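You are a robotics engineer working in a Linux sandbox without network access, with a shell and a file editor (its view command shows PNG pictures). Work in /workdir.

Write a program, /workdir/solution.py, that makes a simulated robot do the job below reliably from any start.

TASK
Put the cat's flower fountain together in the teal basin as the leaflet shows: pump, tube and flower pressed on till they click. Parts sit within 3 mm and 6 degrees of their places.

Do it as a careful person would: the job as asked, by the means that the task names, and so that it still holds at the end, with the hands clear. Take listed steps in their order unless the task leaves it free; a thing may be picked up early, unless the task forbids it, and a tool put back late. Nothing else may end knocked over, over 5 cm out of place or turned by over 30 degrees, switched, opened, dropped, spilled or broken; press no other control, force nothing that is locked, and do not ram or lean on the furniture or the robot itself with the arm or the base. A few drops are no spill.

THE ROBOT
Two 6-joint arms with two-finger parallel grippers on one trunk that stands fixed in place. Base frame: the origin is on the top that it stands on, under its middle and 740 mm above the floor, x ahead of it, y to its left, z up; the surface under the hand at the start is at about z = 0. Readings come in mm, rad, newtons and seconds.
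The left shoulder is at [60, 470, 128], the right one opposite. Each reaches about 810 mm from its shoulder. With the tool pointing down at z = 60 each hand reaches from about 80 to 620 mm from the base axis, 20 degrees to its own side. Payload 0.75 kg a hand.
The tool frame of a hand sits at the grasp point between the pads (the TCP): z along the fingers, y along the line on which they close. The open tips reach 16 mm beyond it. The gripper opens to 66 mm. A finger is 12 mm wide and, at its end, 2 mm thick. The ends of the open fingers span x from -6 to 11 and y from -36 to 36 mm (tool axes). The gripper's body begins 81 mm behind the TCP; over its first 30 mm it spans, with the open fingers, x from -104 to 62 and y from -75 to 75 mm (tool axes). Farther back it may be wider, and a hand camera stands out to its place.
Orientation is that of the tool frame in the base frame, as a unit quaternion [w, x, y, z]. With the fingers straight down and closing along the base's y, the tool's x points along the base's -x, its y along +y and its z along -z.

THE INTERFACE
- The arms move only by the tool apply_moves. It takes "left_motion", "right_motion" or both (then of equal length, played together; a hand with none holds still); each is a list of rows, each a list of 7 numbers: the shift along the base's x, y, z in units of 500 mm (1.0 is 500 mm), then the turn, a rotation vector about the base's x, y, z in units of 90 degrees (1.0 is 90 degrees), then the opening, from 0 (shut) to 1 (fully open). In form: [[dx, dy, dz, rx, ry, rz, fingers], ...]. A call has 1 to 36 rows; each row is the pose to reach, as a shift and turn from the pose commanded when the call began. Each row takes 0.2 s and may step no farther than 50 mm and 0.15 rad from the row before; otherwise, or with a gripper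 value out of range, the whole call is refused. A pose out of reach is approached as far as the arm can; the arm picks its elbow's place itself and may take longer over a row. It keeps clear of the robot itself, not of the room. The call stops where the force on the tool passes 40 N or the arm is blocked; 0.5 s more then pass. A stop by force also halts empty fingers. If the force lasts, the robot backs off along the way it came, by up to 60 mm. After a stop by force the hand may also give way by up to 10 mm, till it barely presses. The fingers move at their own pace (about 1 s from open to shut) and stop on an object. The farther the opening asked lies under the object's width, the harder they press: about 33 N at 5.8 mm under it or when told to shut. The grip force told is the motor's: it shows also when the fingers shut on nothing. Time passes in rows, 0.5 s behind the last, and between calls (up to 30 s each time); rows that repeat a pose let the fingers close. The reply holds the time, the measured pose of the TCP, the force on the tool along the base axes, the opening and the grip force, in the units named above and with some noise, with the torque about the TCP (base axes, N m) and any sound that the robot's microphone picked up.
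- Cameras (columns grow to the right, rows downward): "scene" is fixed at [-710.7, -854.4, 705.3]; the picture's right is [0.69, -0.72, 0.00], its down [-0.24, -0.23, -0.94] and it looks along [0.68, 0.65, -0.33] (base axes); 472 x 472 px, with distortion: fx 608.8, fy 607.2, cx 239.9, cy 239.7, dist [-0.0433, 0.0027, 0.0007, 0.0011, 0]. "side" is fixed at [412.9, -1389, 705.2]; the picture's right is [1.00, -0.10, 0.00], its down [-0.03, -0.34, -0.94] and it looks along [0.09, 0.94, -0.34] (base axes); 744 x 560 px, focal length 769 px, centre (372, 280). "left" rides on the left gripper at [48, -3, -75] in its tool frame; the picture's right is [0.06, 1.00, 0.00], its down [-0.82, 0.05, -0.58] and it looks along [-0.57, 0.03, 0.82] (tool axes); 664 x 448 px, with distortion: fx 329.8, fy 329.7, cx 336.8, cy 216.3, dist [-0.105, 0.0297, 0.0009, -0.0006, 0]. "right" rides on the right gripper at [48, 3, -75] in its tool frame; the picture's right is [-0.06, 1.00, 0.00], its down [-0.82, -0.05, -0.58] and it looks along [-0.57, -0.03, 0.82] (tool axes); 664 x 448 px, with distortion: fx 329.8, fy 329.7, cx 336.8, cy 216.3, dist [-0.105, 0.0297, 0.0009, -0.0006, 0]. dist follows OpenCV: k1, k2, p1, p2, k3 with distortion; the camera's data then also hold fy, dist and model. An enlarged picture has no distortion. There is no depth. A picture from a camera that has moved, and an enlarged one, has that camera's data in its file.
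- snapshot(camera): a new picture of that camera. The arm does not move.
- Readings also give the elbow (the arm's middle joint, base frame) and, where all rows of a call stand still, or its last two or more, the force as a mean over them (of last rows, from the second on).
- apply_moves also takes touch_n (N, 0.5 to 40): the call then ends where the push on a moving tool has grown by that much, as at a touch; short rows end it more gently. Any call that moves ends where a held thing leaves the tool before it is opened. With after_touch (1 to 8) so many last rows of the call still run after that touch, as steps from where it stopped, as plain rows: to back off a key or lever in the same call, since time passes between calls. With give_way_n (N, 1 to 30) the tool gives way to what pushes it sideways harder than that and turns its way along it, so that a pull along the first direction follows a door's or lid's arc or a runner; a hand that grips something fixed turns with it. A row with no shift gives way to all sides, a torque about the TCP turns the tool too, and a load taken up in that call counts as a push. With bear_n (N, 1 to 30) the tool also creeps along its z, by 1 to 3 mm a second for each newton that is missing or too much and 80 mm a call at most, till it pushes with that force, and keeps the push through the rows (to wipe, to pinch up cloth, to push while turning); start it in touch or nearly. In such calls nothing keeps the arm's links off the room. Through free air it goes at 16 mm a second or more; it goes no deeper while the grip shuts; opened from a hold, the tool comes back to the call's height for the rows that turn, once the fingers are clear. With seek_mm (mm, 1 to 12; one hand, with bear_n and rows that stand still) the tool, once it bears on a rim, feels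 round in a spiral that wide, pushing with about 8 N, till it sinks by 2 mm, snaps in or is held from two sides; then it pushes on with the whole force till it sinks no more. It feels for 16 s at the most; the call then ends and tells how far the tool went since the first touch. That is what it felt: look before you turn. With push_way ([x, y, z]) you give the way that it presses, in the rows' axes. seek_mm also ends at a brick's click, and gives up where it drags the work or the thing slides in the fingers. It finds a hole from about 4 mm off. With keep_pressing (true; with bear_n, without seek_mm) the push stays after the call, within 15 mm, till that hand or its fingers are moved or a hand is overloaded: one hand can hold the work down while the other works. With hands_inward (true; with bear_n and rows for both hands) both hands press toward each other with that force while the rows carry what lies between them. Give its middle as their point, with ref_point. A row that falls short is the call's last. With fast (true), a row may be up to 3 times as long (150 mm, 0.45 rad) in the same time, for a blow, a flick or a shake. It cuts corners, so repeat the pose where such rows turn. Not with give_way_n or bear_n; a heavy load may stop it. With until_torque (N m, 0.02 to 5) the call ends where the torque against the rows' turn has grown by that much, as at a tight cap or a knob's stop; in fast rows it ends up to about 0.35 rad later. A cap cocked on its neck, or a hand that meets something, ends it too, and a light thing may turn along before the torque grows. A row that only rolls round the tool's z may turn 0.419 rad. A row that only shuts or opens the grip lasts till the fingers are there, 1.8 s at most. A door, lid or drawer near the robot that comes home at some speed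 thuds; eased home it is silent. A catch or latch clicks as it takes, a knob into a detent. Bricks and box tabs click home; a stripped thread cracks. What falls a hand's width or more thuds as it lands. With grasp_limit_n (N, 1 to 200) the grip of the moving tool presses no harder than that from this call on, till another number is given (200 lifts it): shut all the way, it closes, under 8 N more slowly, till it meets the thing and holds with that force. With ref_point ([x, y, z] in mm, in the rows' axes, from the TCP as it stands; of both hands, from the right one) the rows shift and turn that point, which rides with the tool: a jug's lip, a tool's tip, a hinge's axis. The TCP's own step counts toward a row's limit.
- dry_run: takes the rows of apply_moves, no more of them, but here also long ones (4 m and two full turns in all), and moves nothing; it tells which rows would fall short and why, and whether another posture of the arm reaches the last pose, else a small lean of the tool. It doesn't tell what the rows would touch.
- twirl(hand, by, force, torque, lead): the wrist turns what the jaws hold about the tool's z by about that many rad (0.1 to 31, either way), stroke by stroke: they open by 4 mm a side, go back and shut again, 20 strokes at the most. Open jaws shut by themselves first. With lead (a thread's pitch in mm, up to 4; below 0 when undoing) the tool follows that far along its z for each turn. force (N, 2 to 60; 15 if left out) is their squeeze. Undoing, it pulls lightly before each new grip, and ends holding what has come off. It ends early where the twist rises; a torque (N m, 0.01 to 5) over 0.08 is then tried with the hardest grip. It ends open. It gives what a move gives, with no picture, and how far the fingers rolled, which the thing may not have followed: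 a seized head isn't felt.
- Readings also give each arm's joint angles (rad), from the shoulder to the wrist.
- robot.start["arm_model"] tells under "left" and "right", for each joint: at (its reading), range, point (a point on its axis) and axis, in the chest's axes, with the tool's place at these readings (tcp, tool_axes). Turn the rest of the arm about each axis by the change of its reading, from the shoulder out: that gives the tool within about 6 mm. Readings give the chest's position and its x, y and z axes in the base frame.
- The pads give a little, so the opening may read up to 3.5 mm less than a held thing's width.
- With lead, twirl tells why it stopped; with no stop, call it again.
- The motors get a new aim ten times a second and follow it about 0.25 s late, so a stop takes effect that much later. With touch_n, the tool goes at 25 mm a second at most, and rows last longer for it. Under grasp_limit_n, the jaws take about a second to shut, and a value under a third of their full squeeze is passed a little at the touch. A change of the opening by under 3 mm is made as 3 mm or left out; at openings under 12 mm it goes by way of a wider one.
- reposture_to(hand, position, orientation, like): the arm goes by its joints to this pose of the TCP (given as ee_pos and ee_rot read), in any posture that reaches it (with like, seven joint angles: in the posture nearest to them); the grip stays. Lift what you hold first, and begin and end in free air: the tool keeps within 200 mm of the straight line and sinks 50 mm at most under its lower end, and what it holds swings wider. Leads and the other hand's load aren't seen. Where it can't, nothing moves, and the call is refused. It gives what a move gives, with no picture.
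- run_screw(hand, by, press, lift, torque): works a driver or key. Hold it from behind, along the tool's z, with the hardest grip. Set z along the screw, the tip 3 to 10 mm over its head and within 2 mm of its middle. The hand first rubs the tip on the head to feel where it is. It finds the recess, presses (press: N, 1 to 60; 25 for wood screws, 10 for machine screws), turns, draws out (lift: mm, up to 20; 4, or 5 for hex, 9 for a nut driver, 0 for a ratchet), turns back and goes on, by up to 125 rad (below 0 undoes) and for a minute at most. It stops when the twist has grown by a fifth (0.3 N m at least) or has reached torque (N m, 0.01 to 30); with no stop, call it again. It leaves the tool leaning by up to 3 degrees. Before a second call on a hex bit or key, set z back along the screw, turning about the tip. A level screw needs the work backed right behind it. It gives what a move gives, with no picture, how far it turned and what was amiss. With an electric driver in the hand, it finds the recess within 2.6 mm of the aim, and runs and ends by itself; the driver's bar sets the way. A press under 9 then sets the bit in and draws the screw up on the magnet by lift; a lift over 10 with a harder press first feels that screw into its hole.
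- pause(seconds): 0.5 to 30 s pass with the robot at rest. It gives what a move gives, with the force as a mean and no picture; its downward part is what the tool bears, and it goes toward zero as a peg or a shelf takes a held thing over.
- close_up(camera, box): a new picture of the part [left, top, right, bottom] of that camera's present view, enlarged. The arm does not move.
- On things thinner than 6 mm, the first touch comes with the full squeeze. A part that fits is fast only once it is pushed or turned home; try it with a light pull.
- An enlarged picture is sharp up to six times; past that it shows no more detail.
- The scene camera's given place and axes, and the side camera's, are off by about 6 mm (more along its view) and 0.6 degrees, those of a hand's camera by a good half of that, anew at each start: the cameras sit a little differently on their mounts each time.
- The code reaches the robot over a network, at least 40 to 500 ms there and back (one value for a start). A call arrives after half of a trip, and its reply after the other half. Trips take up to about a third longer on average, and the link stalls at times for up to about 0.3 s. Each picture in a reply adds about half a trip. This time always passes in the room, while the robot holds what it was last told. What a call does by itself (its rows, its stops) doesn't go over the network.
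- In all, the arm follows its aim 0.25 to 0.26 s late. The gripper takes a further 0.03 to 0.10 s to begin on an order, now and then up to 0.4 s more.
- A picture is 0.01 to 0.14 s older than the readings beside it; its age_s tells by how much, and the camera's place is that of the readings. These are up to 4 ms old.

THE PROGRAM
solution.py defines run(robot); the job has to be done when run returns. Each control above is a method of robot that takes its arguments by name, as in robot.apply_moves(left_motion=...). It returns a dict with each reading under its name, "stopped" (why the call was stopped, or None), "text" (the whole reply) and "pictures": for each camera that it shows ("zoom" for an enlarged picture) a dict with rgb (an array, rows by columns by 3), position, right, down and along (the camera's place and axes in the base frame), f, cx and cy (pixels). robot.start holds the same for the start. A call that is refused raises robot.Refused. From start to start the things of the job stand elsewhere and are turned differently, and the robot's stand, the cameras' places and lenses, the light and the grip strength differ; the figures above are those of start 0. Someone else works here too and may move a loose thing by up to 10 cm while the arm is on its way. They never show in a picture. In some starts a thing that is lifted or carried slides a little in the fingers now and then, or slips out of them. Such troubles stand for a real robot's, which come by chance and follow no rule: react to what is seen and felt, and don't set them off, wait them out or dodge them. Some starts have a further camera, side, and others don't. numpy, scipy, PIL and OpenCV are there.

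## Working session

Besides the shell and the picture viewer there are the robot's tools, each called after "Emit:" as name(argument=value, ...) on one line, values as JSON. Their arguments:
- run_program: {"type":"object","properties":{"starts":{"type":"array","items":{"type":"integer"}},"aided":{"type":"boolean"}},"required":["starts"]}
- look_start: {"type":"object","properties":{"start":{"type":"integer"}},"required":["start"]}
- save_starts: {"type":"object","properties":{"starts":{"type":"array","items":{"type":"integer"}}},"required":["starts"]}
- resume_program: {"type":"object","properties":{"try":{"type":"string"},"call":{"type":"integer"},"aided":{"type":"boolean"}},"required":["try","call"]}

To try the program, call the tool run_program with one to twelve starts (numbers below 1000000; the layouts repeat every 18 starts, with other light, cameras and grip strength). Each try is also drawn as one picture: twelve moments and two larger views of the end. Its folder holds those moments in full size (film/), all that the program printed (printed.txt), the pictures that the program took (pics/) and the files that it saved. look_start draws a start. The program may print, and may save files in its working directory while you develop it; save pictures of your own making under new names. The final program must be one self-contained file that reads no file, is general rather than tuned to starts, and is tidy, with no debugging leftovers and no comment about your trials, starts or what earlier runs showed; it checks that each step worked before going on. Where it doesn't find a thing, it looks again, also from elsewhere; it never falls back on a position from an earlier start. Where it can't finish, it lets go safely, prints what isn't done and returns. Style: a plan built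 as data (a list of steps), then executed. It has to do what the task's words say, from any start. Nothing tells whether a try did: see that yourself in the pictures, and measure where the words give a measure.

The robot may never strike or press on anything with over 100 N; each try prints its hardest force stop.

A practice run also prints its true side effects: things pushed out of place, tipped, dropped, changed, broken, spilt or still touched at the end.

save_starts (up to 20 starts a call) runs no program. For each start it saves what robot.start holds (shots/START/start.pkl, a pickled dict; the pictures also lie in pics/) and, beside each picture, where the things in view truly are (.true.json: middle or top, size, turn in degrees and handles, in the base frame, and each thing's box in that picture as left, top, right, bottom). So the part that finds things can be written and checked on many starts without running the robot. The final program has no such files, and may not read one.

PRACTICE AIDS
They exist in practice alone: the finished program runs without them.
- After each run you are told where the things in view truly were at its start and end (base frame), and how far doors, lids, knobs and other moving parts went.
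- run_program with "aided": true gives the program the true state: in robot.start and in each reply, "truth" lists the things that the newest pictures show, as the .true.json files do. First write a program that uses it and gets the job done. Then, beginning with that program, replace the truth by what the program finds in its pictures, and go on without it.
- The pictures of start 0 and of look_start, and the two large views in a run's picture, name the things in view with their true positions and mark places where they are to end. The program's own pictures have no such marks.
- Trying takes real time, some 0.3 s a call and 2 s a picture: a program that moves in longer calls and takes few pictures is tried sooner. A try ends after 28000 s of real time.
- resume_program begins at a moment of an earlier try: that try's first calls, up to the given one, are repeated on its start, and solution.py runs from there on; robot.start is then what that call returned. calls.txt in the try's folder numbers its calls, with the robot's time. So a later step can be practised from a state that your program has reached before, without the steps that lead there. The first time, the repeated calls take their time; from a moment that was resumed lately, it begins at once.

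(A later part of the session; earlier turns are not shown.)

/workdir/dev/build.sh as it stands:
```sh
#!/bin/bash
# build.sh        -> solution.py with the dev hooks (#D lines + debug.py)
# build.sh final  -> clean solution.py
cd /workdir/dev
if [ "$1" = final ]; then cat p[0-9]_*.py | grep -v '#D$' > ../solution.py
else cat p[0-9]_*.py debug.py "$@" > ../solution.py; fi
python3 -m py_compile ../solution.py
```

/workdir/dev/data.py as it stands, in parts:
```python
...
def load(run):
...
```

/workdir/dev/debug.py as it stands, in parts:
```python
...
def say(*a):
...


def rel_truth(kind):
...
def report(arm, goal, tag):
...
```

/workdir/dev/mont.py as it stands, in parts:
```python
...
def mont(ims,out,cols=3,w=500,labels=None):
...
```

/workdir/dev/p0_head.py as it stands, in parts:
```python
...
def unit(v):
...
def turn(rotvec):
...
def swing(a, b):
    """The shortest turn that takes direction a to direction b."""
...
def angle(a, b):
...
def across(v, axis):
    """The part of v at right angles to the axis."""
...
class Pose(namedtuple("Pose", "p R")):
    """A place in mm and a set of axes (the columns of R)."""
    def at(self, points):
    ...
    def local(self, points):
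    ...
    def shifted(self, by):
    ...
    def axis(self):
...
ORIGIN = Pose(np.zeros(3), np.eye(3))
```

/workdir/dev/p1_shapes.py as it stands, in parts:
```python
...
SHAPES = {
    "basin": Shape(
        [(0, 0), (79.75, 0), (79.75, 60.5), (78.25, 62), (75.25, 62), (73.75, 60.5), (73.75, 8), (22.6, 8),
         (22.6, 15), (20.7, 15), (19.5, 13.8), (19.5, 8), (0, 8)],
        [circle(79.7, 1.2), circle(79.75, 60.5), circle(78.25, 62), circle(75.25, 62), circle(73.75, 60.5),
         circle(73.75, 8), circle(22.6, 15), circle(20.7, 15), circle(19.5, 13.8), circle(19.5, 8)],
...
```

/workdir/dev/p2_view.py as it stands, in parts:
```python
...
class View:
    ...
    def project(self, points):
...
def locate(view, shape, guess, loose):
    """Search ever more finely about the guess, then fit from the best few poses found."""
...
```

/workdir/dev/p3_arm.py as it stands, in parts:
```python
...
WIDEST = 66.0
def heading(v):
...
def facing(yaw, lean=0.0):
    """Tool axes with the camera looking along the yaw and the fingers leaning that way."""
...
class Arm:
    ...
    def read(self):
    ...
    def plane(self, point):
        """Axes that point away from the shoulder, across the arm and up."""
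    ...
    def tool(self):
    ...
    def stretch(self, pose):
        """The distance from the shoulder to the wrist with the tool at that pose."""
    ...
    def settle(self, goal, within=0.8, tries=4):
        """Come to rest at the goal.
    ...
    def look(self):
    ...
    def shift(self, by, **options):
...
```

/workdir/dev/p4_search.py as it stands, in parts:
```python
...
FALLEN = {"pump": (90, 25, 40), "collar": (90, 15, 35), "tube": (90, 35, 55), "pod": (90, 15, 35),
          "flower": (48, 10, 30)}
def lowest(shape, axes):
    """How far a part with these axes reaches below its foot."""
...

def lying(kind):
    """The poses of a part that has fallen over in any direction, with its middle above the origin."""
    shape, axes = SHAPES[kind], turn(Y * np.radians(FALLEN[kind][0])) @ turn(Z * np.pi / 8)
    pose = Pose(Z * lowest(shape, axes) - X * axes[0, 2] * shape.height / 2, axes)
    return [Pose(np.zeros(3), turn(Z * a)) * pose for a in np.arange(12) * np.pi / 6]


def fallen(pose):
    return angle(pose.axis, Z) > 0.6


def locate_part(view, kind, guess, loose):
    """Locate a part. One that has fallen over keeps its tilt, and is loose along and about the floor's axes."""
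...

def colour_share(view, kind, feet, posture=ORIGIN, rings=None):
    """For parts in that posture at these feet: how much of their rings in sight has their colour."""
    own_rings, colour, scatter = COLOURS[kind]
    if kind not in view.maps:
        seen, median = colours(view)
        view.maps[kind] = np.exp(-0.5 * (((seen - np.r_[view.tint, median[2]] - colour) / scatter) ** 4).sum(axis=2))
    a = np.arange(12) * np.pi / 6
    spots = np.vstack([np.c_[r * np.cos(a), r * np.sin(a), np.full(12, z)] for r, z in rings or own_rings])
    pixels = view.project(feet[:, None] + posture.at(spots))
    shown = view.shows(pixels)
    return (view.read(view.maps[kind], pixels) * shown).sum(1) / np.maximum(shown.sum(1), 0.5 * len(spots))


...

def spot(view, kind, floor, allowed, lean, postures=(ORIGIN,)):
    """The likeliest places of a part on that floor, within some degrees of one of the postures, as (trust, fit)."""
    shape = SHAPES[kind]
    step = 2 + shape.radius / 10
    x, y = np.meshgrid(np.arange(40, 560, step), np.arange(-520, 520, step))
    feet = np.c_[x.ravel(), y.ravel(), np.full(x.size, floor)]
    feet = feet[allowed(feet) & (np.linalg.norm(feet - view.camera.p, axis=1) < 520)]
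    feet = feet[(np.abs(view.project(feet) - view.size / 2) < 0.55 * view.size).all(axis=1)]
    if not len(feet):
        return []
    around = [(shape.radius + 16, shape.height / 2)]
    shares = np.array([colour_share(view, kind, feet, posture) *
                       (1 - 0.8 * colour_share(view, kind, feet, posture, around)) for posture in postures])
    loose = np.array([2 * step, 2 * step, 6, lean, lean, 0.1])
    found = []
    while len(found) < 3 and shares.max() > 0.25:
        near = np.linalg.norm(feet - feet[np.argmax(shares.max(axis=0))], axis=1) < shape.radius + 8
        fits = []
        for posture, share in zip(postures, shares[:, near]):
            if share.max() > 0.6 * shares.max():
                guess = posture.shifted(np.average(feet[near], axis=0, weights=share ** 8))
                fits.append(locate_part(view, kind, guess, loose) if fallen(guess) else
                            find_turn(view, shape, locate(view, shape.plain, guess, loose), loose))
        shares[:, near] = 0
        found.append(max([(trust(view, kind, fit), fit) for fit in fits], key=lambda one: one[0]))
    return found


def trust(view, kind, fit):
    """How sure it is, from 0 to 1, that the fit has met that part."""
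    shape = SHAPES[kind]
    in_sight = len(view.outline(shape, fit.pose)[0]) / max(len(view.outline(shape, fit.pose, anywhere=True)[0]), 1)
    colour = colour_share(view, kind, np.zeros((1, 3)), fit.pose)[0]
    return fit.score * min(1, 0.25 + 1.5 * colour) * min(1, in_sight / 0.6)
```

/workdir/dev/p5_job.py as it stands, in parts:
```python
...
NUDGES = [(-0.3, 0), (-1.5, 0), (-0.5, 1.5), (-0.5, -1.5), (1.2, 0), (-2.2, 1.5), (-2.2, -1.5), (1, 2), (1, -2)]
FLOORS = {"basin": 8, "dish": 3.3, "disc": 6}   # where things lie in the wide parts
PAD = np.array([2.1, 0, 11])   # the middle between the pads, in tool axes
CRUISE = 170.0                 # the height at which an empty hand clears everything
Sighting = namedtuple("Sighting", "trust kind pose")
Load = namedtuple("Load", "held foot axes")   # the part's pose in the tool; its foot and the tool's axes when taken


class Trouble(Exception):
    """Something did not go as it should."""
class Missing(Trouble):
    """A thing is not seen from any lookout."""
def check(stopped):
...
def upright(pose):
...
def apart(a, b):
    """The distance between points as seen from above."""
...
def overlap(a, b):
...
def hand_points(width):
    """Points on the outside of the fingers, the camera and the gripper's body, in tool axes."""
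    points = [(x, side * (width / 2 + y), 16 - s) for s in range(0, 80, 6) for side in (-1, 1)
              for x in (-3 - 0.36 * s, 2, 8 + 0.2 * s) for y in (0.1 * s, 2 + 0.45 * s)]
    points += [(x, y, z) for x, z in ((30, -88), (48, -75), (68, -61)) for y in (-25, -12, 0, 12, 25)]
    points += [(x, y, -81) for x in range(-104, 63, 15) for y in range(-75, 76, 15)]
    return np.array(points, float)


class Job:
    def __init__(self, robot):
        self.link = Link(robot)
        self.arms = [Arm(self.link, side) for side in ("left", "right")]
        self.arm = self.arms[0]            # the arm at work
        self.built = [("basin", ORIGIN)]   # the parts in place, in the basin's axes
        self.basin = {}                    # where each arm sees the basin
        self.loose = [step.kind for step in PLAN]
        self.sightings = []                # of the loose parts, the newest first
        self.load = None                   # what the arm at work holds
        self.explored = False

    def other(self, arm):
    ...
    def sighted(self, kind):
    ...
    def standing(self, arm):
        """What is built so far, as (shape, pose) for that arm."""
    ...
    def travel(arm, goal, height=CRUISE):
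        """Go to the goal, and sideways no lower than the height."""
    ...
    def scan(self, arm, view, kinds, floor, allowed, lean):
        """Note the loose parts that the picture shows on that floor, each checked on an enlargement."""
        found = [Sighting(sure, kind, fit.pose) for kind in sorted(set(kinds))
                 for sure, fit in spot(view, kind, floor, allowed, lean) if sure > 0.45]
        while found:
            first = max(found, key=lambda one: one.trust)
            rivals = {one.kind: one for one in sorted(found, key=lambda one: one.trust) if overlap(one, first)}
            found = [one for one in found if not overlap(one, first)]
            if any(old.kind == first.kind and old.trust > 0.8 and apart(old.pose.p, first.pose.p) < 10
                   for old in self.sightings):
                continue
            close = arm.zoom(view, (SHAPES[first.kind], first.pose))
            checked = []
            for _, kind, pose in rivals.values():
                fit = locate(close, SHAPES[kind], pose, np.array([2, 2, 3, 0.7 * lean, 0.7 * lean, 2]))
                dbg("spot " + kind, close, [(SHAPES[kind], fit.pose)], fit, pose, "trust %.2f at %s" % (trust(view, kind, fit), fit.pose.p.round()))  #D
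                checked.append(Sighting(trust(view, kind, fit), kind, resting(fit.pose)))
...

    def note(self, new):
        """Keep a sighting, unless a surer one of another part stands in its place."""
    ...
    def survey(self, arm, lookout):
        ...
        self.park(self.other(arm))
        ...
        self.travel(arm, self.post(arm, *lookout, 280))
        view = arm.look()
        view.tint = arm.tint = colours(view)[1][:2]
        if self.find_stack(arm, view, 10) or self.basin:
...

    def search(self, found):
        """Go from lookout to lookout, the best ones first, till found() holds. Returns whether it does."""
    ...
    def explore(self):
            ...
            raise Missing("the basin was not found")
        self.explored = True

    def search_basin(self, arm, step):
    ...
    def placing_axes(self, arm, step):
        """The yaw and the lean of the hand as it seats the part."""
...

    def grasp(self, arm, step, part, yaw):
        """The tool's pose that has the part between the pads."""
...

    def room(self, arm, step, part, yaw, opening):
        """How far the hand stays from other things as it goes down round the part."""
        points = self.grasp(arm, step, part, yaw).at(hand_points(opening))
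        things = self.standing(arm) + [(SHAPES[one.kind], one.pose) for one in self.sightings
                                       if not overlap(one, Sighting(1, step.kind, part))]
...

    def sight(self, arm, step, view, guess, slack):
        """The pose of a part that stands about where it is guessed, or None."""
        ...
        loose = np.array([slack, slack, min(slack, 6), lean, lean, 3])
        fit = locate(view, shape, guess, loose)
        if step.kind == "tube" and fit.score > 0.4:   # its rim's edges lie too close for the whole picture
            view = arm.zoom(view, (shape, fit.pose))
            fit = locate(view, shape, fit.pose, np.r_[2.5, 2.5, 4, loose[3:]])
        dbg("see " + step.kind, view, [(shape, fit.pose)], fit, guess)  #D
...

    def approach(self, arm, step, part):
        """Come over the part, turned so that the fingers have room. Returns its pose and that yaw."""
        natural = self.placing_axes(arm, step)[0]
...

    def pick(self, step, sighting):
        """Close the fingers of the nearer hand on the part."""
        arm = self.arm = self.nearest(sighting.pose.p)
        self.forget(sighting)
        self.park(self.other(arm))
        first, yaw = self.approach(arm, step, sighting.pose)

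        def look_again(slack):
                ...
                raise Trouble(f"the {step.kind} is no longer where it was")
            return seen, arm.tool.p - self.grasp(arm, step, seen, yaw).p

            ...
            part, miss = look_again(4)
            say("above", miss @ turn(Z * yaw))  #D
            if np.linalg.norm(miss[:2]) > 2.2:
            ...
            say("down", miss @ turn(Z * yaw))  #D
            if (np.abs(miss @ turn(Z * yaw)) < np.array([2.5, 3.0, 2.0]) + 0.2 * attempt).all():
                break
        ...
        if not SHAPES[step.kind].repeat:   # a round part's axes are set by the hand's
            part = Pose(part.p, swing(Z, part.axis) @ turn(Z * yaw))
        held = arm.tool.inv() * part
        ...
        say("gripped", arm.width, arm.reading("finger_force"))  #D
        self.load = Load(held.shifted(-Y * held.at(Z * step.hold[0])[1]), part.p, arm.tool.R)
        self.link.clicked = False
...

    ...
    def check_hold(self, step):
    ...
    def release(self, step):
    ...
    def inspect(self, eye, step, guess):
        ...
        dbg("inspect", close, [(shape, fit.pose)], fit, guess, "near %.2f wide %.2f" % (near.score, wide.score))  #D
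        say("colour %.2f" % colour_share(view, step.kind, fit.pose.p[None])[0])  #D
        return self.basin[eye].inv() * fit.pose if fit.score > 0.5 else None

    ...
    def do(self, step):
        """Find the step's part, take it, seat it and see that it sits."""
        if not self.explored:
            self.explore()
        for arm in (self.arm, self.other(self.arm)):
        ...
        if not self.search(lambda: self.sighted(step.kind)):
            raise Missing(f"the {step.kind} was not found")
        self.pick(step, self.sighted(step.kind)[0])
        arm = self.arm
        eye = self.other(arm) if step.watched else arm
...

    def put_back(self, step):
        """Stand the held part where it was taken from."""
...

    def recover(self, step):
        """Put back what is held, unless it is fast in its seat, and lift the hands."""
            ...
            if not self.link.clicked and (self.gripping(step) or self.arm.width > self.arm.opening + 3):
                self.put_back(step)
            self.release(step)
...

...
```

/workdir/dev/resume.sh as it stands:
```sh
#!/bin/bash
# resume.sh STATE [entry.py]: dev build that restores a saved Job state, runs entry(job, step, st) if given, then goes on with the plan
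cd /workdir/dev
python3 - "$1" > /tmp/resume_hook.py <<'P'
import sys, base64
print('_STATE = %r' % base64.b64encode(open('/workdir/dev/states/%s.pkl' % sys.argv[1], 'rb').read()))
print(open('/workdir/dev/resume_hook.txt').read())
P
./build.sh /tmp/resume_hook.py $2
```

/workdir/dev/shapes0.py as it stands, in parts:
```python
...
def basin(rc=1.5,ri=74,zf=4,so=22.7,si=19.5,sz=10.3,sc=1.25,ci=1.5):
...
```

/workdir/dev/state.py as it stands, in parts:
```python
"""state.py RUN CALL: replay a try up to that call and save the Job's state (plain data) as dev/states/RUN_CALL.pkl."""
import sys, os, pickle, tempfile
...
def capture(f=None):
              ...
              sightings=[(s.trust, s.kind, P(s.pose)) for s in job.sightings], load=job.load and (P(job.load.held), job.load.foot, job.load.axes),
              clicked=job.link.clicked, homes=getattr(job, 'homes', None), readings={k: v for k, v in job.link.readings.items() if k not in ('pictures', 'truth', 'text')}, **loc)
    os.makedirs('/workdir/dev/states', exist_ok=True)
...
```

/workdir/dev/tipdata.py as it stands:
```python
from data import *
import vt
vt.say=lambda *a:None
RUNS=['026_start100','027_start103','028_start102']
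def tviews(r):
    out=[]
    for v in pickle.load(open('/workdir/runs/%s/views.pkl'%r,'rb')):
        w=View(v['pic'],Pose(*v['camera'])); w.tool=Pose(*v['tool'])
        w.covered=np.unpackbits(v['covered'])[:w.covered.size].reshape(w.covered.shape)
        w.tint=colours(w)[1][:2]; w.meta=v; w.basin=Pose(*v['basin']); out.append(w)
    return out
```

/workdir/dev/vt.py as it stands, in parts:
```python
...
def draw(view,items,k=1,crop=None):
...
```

View /tmp/m0.png

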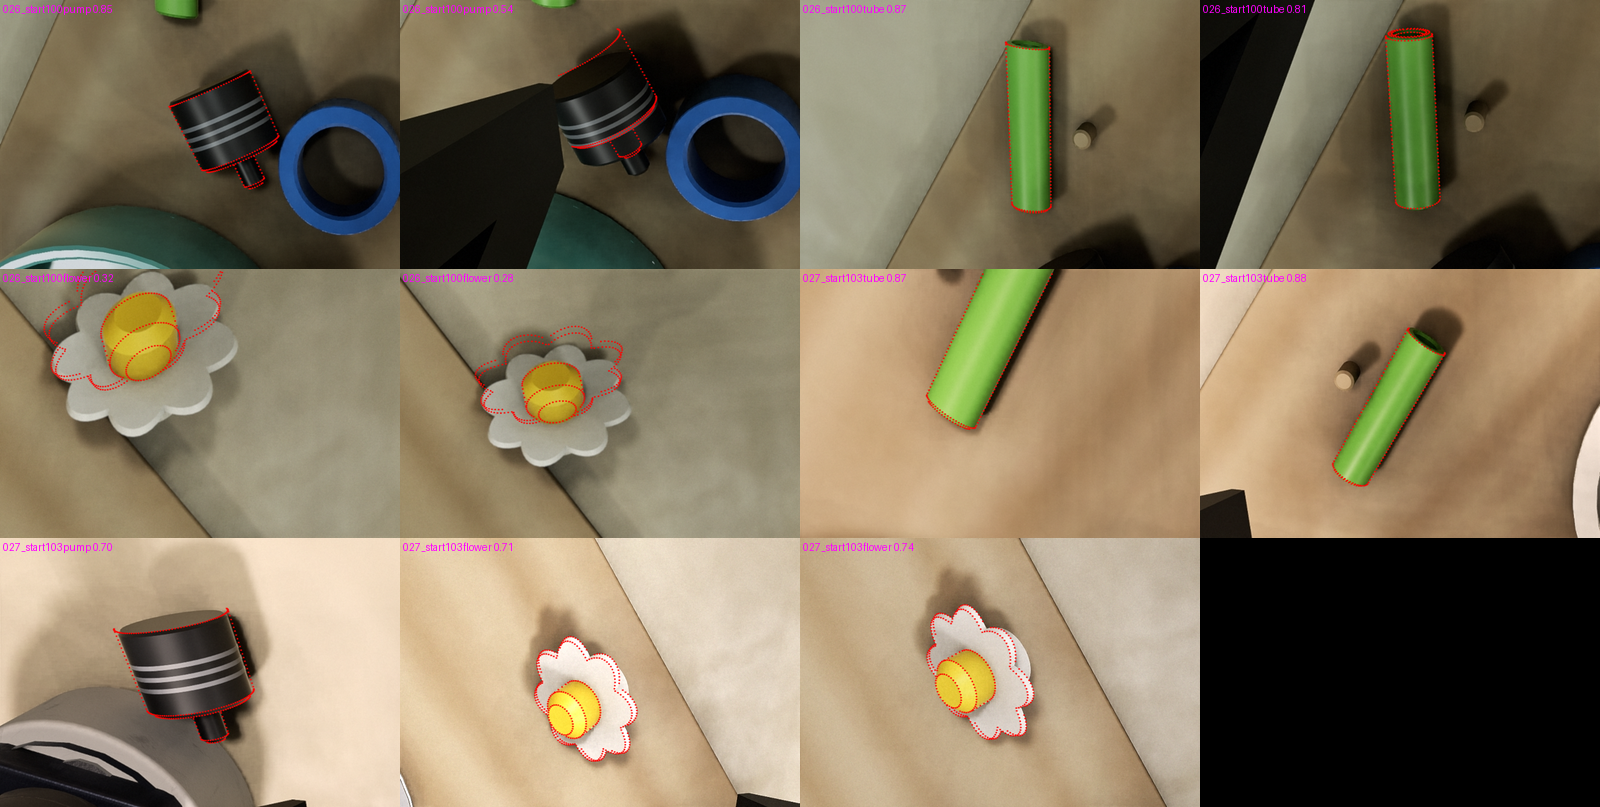

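```bash
cd /workdir; wc -l solution.py
```

```text
1350 solution.py
```

```bash
cd /workdir/dev; cat > f3.py <<'E'
from tipdata import *
for r,i,zi,c in (('026_start100',1,2,(217,135,27)),('028_start102',0,2,(224,85,27)),('027_start103',8,9,(26,68,19))):
    V=tviews(r); v=V[i]; w=V[zi]
    s,q=max(spot(v,'pump',v.basin.p[2]-4,lambda f:apart(f,np.array(c))<50,1.5,lying('pump')),key=lambda o:o[0])
    z=locate_part(w,'pump',q.pose,np.array([2,2,3,1,1,2])).pose
    e=z.local(w.camera.p); a=heading(e)
    zs=np.arange(5,29,0.1)
    prof=np.mean([cv2.remap(w.tone,w.project(z.at(np.c_[np.full(len(zs),19.1*np.cos(a+d)),np.full(len(zs),19.1*np.sin(a+d)),zs]))[None].astype(np.float32),None,cv2.INTER_LINEAR)[0].mean(1) for d in np.linspace(-.5,.5,11)],axis=0)
    g=np.abs(np.gradient(prof)); print(r,[round(zs[k],1) for k in range(1,len(g)-1) if g[k]>g[k-1] and g[k]>=g[k+1] and g[k]>0.4*g.max()])
V=tviews('026_start100')
for i,zi in ((15,16),(17,18)):
    v=V[i]; w=V[zi]; c=np.array([150,-262,20.])
    for view in (v,w):
        out=[]
        for p in lying('flower'):
            F=spot(view,'flower',v.basin.p[2]-4,lambda f:apart(f,c)<50,1.5,[p])
            s,q=max(F,key=lambda o:o[0]) if F else (0,None)
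            out.append('%.0f:%.2f'%(np.degrees(heading(q.pose.axis)),s) if q else '-')
        print(i,' '.join(out))
E
python3 f3.py
```

```text
026_start100 [np.float64(10.7), np.float64(12.4), np.float64(14.7), np.float64(16.4), np.float64(18.8), np.float64(20.5), np.float64(28.6)]
028_start102 [np.float64(10.7), np.float64(12.4), np.float64(14.7), np.float64(16.4), np.float64(18.7), np.float64(20.5)]
027_start103 [np.float64(11.5), np.float64(13.1), np.float64(15.4), np.float64(17.0), np.float64(19.2), np.float64(20.9)]
15 -0:0.33 40:0.09 69:0.43 89:0.35 127:0.34 157:0.34 172:0.19 -151:0.16 -112:0.40 -111:0.39 -66:0.27 -18:0.41
15 -10:0.26 21:0.19 68:0.21 71:0.21 131:0.16 153:0.17 171:0.15 -160:0.14 -113:0.28 -113:0.28 -69:0.12 -20:0.21
17 -15:0.35 20:0.34 67:0.44 102:0.31 127:0.39 155:0.30 -180:0.24 -152:0.25 -111:0.43 -110:0.42 -62:0.27 -21:0.31
17 -3:0.20 20:0.21 69:0.21 85:0.17 122:0.18 155:0.17 170:0.13 -161:0.14 -113:0.28 -113:0.28 -58:0.13 -19:0.21
```

```bash
cd /workdir/dev; cat > f4.py <<'E'
from tipdata import *
V=tviews('026_start100'); ims=[];lab=[]
for i,zi in ((15,16),(17,18)):
    v=V[i]; w=V[zi]; c=np.array([150,-262,20.])
    for spin in (0,np.pi/16,np.pi/8):
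        p=lying('flower')[8]*Pose(np.zeros(3),turn(Z*spin))
        s,q=max(spot(w,'flower',v.basin.p[2]-4,lambda f:apart(f,c)<50,1.5,[p]),key=lambda o:o[0])
        ims.append(draw(w,[(SHAPES['flower'],q.pose)],2,20)); lab.append('%.2f %.2f'%(spin,q.score))
mont(ims,'/tmp/m.png',3,450,lab)
E
python3 f4.py
```

```text
(no output)
```

View /tmp/m.png

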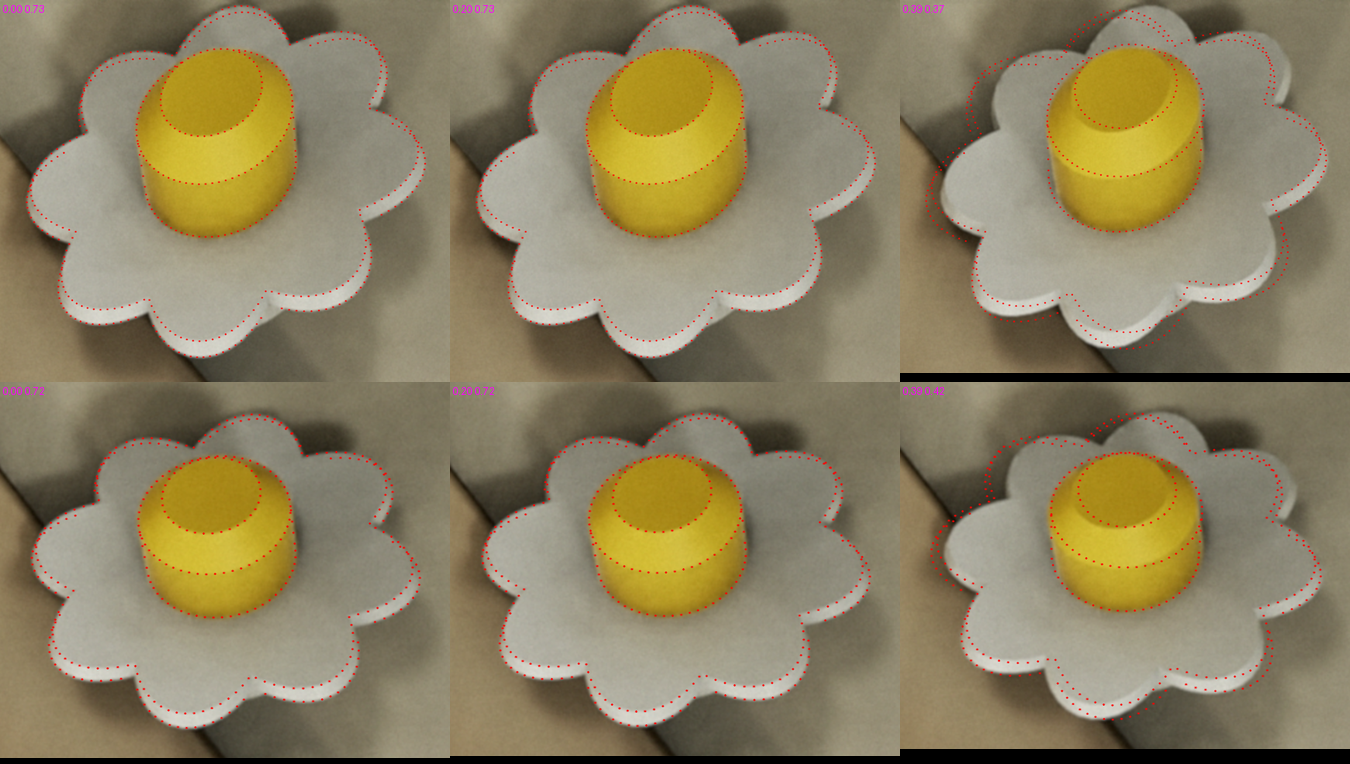

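```bash
cd /workdir/dev; python3 - <<'E'
def sub(s,a,b,n=1):
    assert s.count(a)==n,(a,s.count(a))
    return s.replace(a,b)
s=open('p4_search.py').read()
s=sub(s,s[s.index("def lying(kind)"):s.index("def fallen(pose)")],'''def lying(kind):
    """The poses of a part that has fallen over in any direction, with its middle above the origin."""
    shape = SHAPES[kind]
    spins = np.arange(3) * 2 * np.pi / 3 / shape.repeat if shape.repeat else [0]
    turns = [turn(Z * a) @ turn(Y * np.radians(FALLEN[kind][0])) @ turn(Z * spin)
             for a in np.arange(12) * np.pi / 6 for spin in spins]
    return [Pose(Z * lowest(shape, axes) - across(axes[:, 2], Z) * shape.height / 2, axes) for axes in turns]


''')
s=sub(s,'''def colour_share(view, kind, feet, posture=ORIGIN, rings=None):
    """For parts in that posture at these feet: how much of their rings in sight has their colour."""''','''def colour_share(view, kind, pose, shifts=ORIGIN.p, rings=None):
    """For a part at that pose, or at each of its shifts: how much of its rings in sight has its colour."""''')
s=sub(s,"pixels = view.project(feet[:, None] + posture.at(spots))","pixels = view.project(shifts[..., None, :] + pose.at(spots))")
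s=sub(s,"* shown).sum(1) / np.maximum(shown.sum(1), 0.5 * len(spots))","* shown).sum(-1) / np.maximum(shown.sum(-1), 0.5 * len(spots))")
s=sub(s,'''def spot(view, kind, floor, allowed, lean, postures=(ORIGIN,)):
    """The likeliest places of a part on that floor, within some degrees of one of the postures, as (trust, fit)."""
    shape = SHAPES[kind]
''','''def spot(view, kind, floor, allowed, lean, may_lie=False):
    """The likeliest places of a part that stands on that floor within some degrees of lean, as (trust, fit)."""
    shape, postures = SHAPES[kind], [ORIGIN] + (lying(kind) if may_lie else [])
''')
s=sub(s,'''colour_share(view, kind, feet, posture) *
                       (1 - 0.8 * colour_share(view, kind, feet, posture, around))''','''colour_share(view, kind, posture, feet) *
                       (1 - 0.8 * colour_share(view, kind, posture, feet, around))''')
s=sub(s,'''    colour = colour_share(view, kind, np.zeros((1, 3)), fit.pose)[0]
    return fit.score * min(1, 0.25 + 1.5 * colour)''','''    return fit.score * min(1, 0.25 + 1.5 * colour_share(view, kind, fit.pose))''')
open('p4_search.py','w').write(s)

s=open('p5_job.py').read()
s=sub(s,'''Load = namedtuple("Load", "held foot axes")   # the part's pose in the tool; its foot and the tool's axes when taken
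''','''Way = namedtuple("Way", "yaw lean opening")   # of the hand round a part
Load = namedtuple("Load", "held place axes")   # the part's pose in the tool; where and with what axes to set it down
''')
s=sub(s,"points += [(x, y, -81) for x in range(-104, 63, 15) for y in range(-75, 76, 15)]","points += [(x, y, z) for x in range(-104, 63, 15) for y in range(-75, 76, 15) for z in (-81, -111)]")
s=sub(s,'''        self.explored = False
''','''        self.places = None                 # where parts stood flat on the board
        self.lost = set()                  # the parts that were not found standing
''')
s=sub(s,"for sure, fit in spot(view, kind, floor, allowed, lean) if sure > 0.45]","for sure, fit in spot(view, kind, floor, allowed, lean, kind in self.lost) if sure > 0.45]")
s=sub(s,"fit = locate(close, SHAPES[kind], pose, np.array([2, 2, 3, 0.7 * lean, 0.7 * lean, 2]))","fit = locate_part(close, kind, pose, np.array([2, 2, 3, 0.7 * lean, 0.7 * lean, 2]))")
s=sub(s,'''        self.explored = True
''','''        self.places = [one.pose.p for one in self.sightings if one.kind not in ON_PEGS]
''')
s=sub(s,'''FLOORS = {''','''ON_PEGS = ("tube", "flower")   # the parts that are laid out on pegs
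FLOORS = {''')
old=s[s.index("    def grasp(self, arm, step, part, yaw)"):s.index("        things = self.standing(arm) + [")]
s=sub(s,old,'''    def ways(self, arm, step, part):
        """The ways to take a part, the best first."""
        yaw, lean = self.placing_axes(arm, step)
        turns = [(yaw + np.radians(a * side), lean) for a in range(0, 91, 15) for side in (1, -1)]
        if fallen(part):
            sides = [side for side in (1, -1) if side * arm.plane(part.p)[:, 0] @ unit(across(part.axis, Z)) > -0.5]
            turns = [(heading(side * part.axis), -side * FALLEN[step.kind][1]) for side in sides]
        return [Way(*one, min(step.hold[1] + spare, WIDEST)) for spare in (26, 14, 9) for one in turns]

    @staticmethod
    def grasp(step, part, way):
        """The tool's pose that has the part between the pads."""
        axes = facing(way.yaw, way.lean)
        return Pose(part.at(Z * step.hold[0]) + Z * (3 if fallen(part) else 0) - axes @ PAD, axes)

    def room(self, arm, step, part, way):
        """How far the hand stays from other things as it goes down round the part."""
        points = self.grasp(step, part, way).at(hand_points(way.opening))
''')
s=sub(s,'''        fit = locate(view, shape, guess, loose)
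        if step.kind == "tube"''','''        fit = locate_part(view, step.kind, guess, loose)
        if step.kind == "tube"''')
s=sub(s,"fit = locate(view, shape, fit.pose, np.r_[2.5, 2.5, 4, loose[3:]])","fit = locate_part(view, step.kind, fit.pose, np.r_[2.5, 2.5, 4, loose[3:]])")
old=s[s.index('''        """Come over the part, turned so'''):s.index("            view = arm.look()\n            seen = self.sight(arm, step, view, part, 12)")]
s=sub(s,old,'''        """Come over the part, turned so that the fingers have room. Returns its pose and that way."""
        ways = self.ways(arm, step, part)
        way, moved = None, True
        for _ in range(5):
            rooms = {one: min(self.room(arm, step, part, one), 8) for one in ways}
            if not moved and rooms[way] > max(rooms.values()) - 2:
                return part, way
            way = max(ways, key=rooms.get)
            say("pick", step.kind, "yaw %.0f of %.0f lean %d open %d room %.0f" % (np.degrees(way[0]), np.degrees(ways[0][0]), way[1], way[2], self.room(arm, step, part, way)))  #D
            arm.opening = way.opening
            self.travel(arm, self.grasp(step, part, way).shifted(turn(Z * way.yaw) @ (-20, 0, 75)))
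''')
s=sub(s,"first, yaw = self.approach(arm, step, sighting.pose)","first, way = self.approach(arm, step, sighting.pose)")
s=sub(s,"self.grasp(arm, step, seen, yaw)","self.grasp(step, seen, way)")
s=sub(s,"self.grasp(arm, step, part, yaw)","self.grasp(step, part, way)")
s=sub(s,"turn(Z * yaw))  #D","turn(Z * way.yaw))  #D",2)
s=sub(s,"np.abs(miss @ turn(Z * yaw))","np.abs(miss @ turn(Z * way.yaw))")
s=sub(s,"swing(Z, part.axis) @ turn(Z * yaw))","swing(Z, part.axis) @ turn(Z * way.yaw))")
s=sub(s,"        self.load = Load(held.shifted(-Y * held.at(Z * step.hold[0])[1]), part.p, arm.tool.R)","        place = part.p - Z * lowest(SHAPES[step.kind], part.R)\n        self.load = Load(held.shifted(-Y * held.at(Z * step.hold[0])[1]), place, arm.tool.R)")
s=sub(s,'''say("colour %.2f" % colour_share(view, step.kind, fit.pose.p[None])[0])''','''say("colour %.2f" % colour_share(view, step.kind, fit.pose))''')
s=sub(s,"        if not self.explored:\n","        if self.places is None:\n")
s=sub(s,'''            raise Missing(f"the {step.kind} was not found")
        self.pick(step, self.sighted(step.kind)[0])
''','''            self.lost |= {step.kind} & set(FALLEN)
            raise Missing(f"the {step.kind} was not found")
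        if fallen(self.sighted(step.kind)[0].pose):
            self.stand_up(step)
        self.pick(step)
''')
s=sub(s,'''    def pick(self, step, sighting):
        """Close the fingers of the nearer hand on the part."""
''','''    def pick(self, step):
        """Close the fingers of the nearer hand on the part."""
        sighting = self.sighted(step.kind)[0]
''')
old=s[s.index("    def put_back(self, step)"):s.index("    def recover(self, step)")]
s=sub(s,old,'''    def stand_up(self, step):
        """Take a part that has fallen over to a free place, and let it go so nearly upright that it stands."""
        self.pick(step)
        arm, held = self.arm, self.load.held
        lean = -np.sign(held.axis[0]) * FALLEN[step.kind][2]
        parts = [Pose(place, np.eye(3)) for place in self.places + [self.load.place]
                 if not any(overlap(one, Sighting(1, step.kind, ORIGIN.shifted(place))) for one in self.sightings)]
        # Fingers that lean away from the shoulder would line up with the forearm and lock the wrist.
        turns = [a for a in np.radians([0, 30, -30, 60, -60, 90, -90, 120, -120]) if lean * np.cos(a) < 5]
        choices = [(part, Way(heading(part.p - arm.shoulder) + a, lean, WIDEST)) for part in parts for a in turns]
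        choices = [one for one in choices if arm.stretch(self.grasp(step, *one).shifted(Z * CRUISE)) < 560]
        if not choices:
            raise Trouble(f"there is no free place to stand the {step.kind} on")
        part, way = max(choices, key=lambda one: min(self.room(arm, step, *one), 25))
        say("STAND UP at", part.p, "yaw %.0f lean %.0f room %.0f" % (np.degrees(way.yaw), lean, self.room(arm, step, part, way)), rel_truth(step.kind))  #D
        check(arm.shift(Z * 100, stride=15))
        self.check_hold(step)
        self.load = Load(held, part.p, facing(way.yaw, way.lean))
        self.set_down(step)
        self.note(Sighting(1, step.kind, Pose(part.p, upright(arm.tool * held).R)))
        self.release(step)

    def set_down(self, step):
        """Lower the held part onto its place till it touches."""
        arm, (held, place, axes) = self.arm, self.load
        if angle(axes @ held.axis, Z) < 0.3:
            axes = swing(axes @ held.axis, Z) @ axes
        goal = Pose(place + Z * lowest(SHAPES[step.kind], axes @ held.R) - axes @ held.p, axes)
        self.travel(arm, goal.shifted(Z * 80), CRUISE + 20)
        soft = step.kind == "collar"   # the fingers stand the same with it and without it
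        if soft and colour_share(arm.look(), step.kind, arm.tool * held) < 0.25:
            return
        arm.settle(goal.shifted(Z * 28), within=2, tries=2)
        report(arm, goal, "over place")  #D
        arm.shift(-Z * 42, stride=4, touch_n=10)
        report(arm, goal, "set down"); arm.look(); say(rel_truth(step.kind))  #D

''')
s=sub(s,"self.put_back(step)","self.set_down(step)")
open('p5_job.py','w').write(s)

s=open('resume_hook.txt').read()
s=sub(s,'job.load = st["load"] and Load(Pose(*st["load"][0]), *st["load"][1:])\n    job.explored, job.lost, job.homes = True, None, st.get("homes", [])',
'''job.load = st["load"] and Load(Pose(*st["load"][0]), *st["load"][1:])
    job.lost, job.places = set(), st.get("homes") or []''')
open('resume_hook.txt','w').write(s)
s=open('state.py').read()
s=s.replace("getattr(job, 'homes', None)","getattr(job, 'places', None)")
open('state.py','w').write(s)
E
./build.sh && python3 - <<'E'
import pickle,glob,numpy as np,json
np.set_printoptions(precision=0,suppress=True)
for f in sorted(glob.glob('/workdir/dev/states/*.pkl')):
    st=pickle.load(open(f,'rb')); print(f.split('/')[-1],st['loose'],st['load'] is not None,[(k,p[0][:2]) for t,k,p in st['sightings']])
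E
ls /workdir/runs/025_start100 /workdir/runs/021_start134 | grep -v jpg; grep -h "spot" /workdir/runs/021_start134/log.txt | head -12 | cut -c1-150
```

```text
020_start121_193.pkl ['dish', 'pod', 'pod', 'disc', 'flower'] True [('disc', array([ 370., -276.])), ('pod', array([ 279., -132.])), ('pod', array([ 204., -104.])), ('flower', array([ 205., -194.]))]
021_start134_318.pkl ['flower'] False []
021_start137_338.pkl ['disc', 'flower'] True [('flower', array([ 221., -196.]))]
025_start100_86.pkl ['pump', 'collar', 'tube', 'dish', 'pod', 'pod', 'disc', 'flower'] False [('collar', array([260., 156.])), ('disc', array([ 384., -256.])), ('pod', array([ 200., -125.])), ('dish', array([335., 286.]))]
025_start101_103.pkl ['pump', 'collar', 'tube', 'dish', 'pod', 'pod', 'disc', 'flower'] False [('disc', array([ 387., -245.])), ('pod', array([ 281., -124.])), ('dish', array([335., 305.]))]
025_start102_101.pkl ['pump', 'collar', 'tube', 'dish', 'pod', 'pod', 'disc', 'flower'] False [('disc', array([ 378., -280.])), ('pod', array([ 280., -155.])), ('dish', array([353., 268.]))]
025_start103_102.pkl ['pump', 'collar', 'tube', 'dish', 'pod', 'pod', 'disc', 'flower'] False [('disc', array([ 359., -269.])), ('pod', array([ 212., -109.])), ('dish', array([350., 277.]))]
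/workdir/runs/021_start134:
calls.txt
film
film.png
log.pkl
log.txt
pics
printed.txt
solution.py

/workdir/runs/025_start100:
calls.txt
film
film.png
log.pkl
log.txt
pics
printed.txt
solution.py
  6   [2] spot collar score 0.88 seen 898 moved [0.1 0.7 1.7] turned [ 0.8 -0.9 -0.0] trust 0.88 at [274.0 123.0   9.0]
  7   [3] spot disc score 0.50 seen 990 moved [-0.3  0.2 -0.6] turned [-0.7 -0.1 -3.8] trust 0.38 at [373.0 246.0  20.0]
  7   [4] spot dish score 0.85 seen 1354 moved [ 0.4 -0.0 -1.0] turned [0.3 0.2 2.5] trust 0.63 at [371.0 246.0  10.0]
 11   [6] spot disc score 0.46 seen 1667 moved [ 0.4  0.0 -1.1] turned [-0.1 -0.0  1.9] trust 0.46 at [370.0 244.0  26.0]
 11   [7] spot dish score 0.85 seen 2355 moved [-0.0 -0.1 -0.0] turned [-0.1  0.0 -2.4] trust 0.85 at [370.0 244.0  10.0]
 12   [8] spot pod score 0.73 seen 528 moved [-0.1  0.3 -1.0] turned [ 1.7 -0.7 -0.0] trust 0.73 at [188.0  91.0   2.0]
 12   [9] spot pump score 0.92 seen 429 moved [0.2 0.8 0.1] turned [ 1.5 -0.7  0.0] trust 0.92 at [191.0 100.0   7.0]
 13   [10] spot tube score 0.92 seen 248 moved [-0.0  0.9  2.6] turned [-0.1  0.3  0.0] trust 0.92 at [205.0 173.0   8.0]
 25   [14] spot pump score 0.58 seen 402 moved [ 0.2 -2.5  6.6] turned [-0.8  1.2 -0.0] trust 0.58 at [ 195.0 -156.0   14.0]
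 25   [15] spot pod score 0.90 seen 493 moved [ 0.5 -0.9  2.3] turned [-0.7 -0.3  0.0] trust 0.90 at [ 193.0 -148.0    7.0]
 26   [16] spot pump score 0.52 seen 383 moved [-0.3 -0.3  2.8] turned [ 1.1 -0.2  0.0] trust 0.52 at [ 268.0 -173.0   10.0]
 26   [17] spot pod score 0.89 seen 478 moved [-0.3 -0.8  1.0] turned [-1.5  0.1 -0.0] trust 0.89 at [ 270.0 -169.0    7.0]
```

```bash
cd /workdir/dev
python3 - <<'E'
import pickle,glob,re,numpy as np
for f in sorted(glob.glob('/workdir/dev/states/*.pkl')):
    st=pickle.load(open(f,'rb')); run=f.split('/')[-1].rsplit('_',1)[0]
    H=[]
    for l in open('/workdir/runs/%s/log.txt'%run):
        if ' pick ' in l: break
        m=re.search(r'spot (\w+) .*trust ([\d.]+) at \[(.*)\]',l)
        if m and m[1] not in('tube','flower') and float(m[2])>0.75:
            p=np.array(m[3].split(),float)
            H=[h for h in H if np.linalg.norm((h-p)[:2])>30]+[p]
    st['homes']=H; pickle.dump(st,open(f,'wb')); print(run,[h.tolist() for h in H])
E
cat > e_lost.py <<'E'


def entry(job, step, st):
    job.lost = set(FALLEN)
E
./resume.sh 025_start100_86 e_lost.py; tail -2 ../runs/025_start100/calls.txt | cut -c1-200
```

```text
020_start121 [[179.0, 121.0, 9.0], [349.0, 275.0, 11.0], [259.0, 146.0, 11.0], [204.0, -104.0, 7.0], [279.0, -132.0, 8.0], [370.0, -276.0, 8.0]]
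021_start134 [[274.0, 123.0, 9.0], [370.0, 244.0, 10.0], [191.0, 100.0, 7.0], [193.0, -148.0, 7.0], [270.0, -169.0, 7.0], [364.0, -301.0, 9.0]]
021_start137 [[336.0, 305.0, 13.0], [259.0, 167.0, 12.0], [182.0, 134.0, 11.0], [280.0, -122.0, 9.0], [203.0, -107.0, 9.0], [389.0, -243.0, 10.0]]
025_start100 [[335.0, 286.0, 8.0], [168.0, 129.0, 5.0], [248.0, 156.0, 7.0], [200.0, -125.0, 6.0], [279.0, -139.0, 6.0]]
025_start101 [[335.0, 305.0, 13.0], [181.0, 135.0, 9.0], [259.0, 168.0, 12.0], [281.0, -124.0, 9.0], [202.0, -108.0, 9.0], [387.0, -245.0, 9.0]]
025_start102 [[199.0, 97.0, 8.0], [353.0, 268.0, 10.0], [283.0, 135.0, 10.0], [280.0, -155.0, 8.0], [201.0, -134.0, 7.0]]
025_start103 [[350.0, 277.0, 11.0], [179.0, 123.0, 7.0], [260.0, 148.0, 10.0], [287.0, -137.0, 8.0], [212.0, -109.0, 8.0], [371.0, -275.0, 8.0]]
85 145.7 s apply_moves
86 146.5 s apply_moves
```

Emit:
resume_program(try="025_start100", call=86, aided=true)

```text
start 100: the program ran to its end; ended at 1938 s after 643 calls; force stops 0; side effects: none; picture: runs/029_start100/film.png
truly, at the start (base frame, mm): fountain basin middle [251.0, 9.0, 39.0], turned -84.0 degrees; foam collar middle [244.0, 154.0, 19.0], turned -84.0 degrees; filter dish middle [325.0, 289.0, 18.0], turned -84.0 degrees; charcoal pod middle [190.0, -120.0, 15.0], turned -84.0 degrees; charcoal pod middle [269.0, -132.0, 15.0], turned -84.0 degrees; drinking disc middle [377.0, -252.0, 21.0], turned -84.0 degrees; fountain pump middle [166.0, 123.0, 30.0], turned -84.0 degrees; riser tube middle [170.0, 197.0, 42.0], turned -84.0 degrees; flower spout middle [209.0, -208.0, 24.0], turned -84.0 degrees; flower fountain board middle [293.0, 13.0, 12.0], turned -84.0 degrees; flower fountain leaflet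 middle [630.0, 361.0, 133.0], turned -85.0 degrees; green t-shirt middle [361.0, -502.0, 32.0], its own corners (two of the hem, then the upper outer ends) [[365.0, -581.0, 1.0], [357.0, -509.0, 1.0], [459.0, -453.0, 1.0], [284.0, -557.0, 1.0]], the middle of its top edge [383.0, -418.0, 5.0], 20% lying open
truly, at the end (base frame, mm): fountain basin middle [249.0, -11.0, 39.0], turned -79.0 degrees; foam collar middle [249.0, -11.0, 34.0], turned -85.0 degrees; filter dish middle [248.0, -12.0, 64.0], turned -84.0 degrees; charcoal pod middle [243.0, 31.0, 64.0], turned -80.0 degrees; charcoal pod middle [251.0, -55.0, 64.0], turned -83.0 degrees; drinking disc middle [247.0, -11.0, 86.0], turned -83.0 degrees; fountain pump middle [249.0, -11.0, 38.0], turned -6.0 degrees; riser tube middle [248.0, -11.0, 80.0], turned 36.0 degrees; flower spout middle [150.0, -262.0, 20.0], turned 176.0 degrees; flower fountain leaflet middle [630.0, 361.0, 133.0], turned -85.0 degrees; green t-shirt middle [361.0, -502.0, 32.0], its own corners (two of the hem, then the upper outer ends) [[365.0, -581.0, 1.0], [357.0, -509.0, 1.0], [459.0, -453.0, 1.0], [284.0, -557.0, 1.0]], the middle of its top edge [383.0, -418.0, 5.0], 20% lying open; flower fountain board middle [293.0, 13.0, 12.0], turned -84.0 degrees
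At the pump: stopped in row 4 (left hand): the force on the tool changed by as much as was asked; the commanded pose now lies on the row's line, as far along as the tool got
At the pump: stopped in row 4 (left hand): the force on the tool changed by as much as was asked; the commanded pose now lies on the row's line, as far along as the tool got
At the pump: stopped in row 5 (left hand): the force on the tool changed by as much as was asked; the commanded pose now lies on the row's line, as far along as the tool got
At the pump: stopped in row 5 (left hand): the force on the tool changed by as much as was asked; the commanded pose now lies on the row's line, as far along as the tool got
At the pump: stopped in row 5 (left hand): the force on the tool changed by as much as was asked; the commanded pose now lies on the row's line, as far along as the tool got
At the pump: stopped in row 5 (left hand): the force on the tool changed by as much as was asked; the commanded pose now lies on the row's line, as far along as the tool got
At the pump: the pump is no longer where it was
The tube sits in its place under the full push, but no click was heard.
At the flower: the flower was not found
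At the flower: the flower was not found
Not done: flower
```

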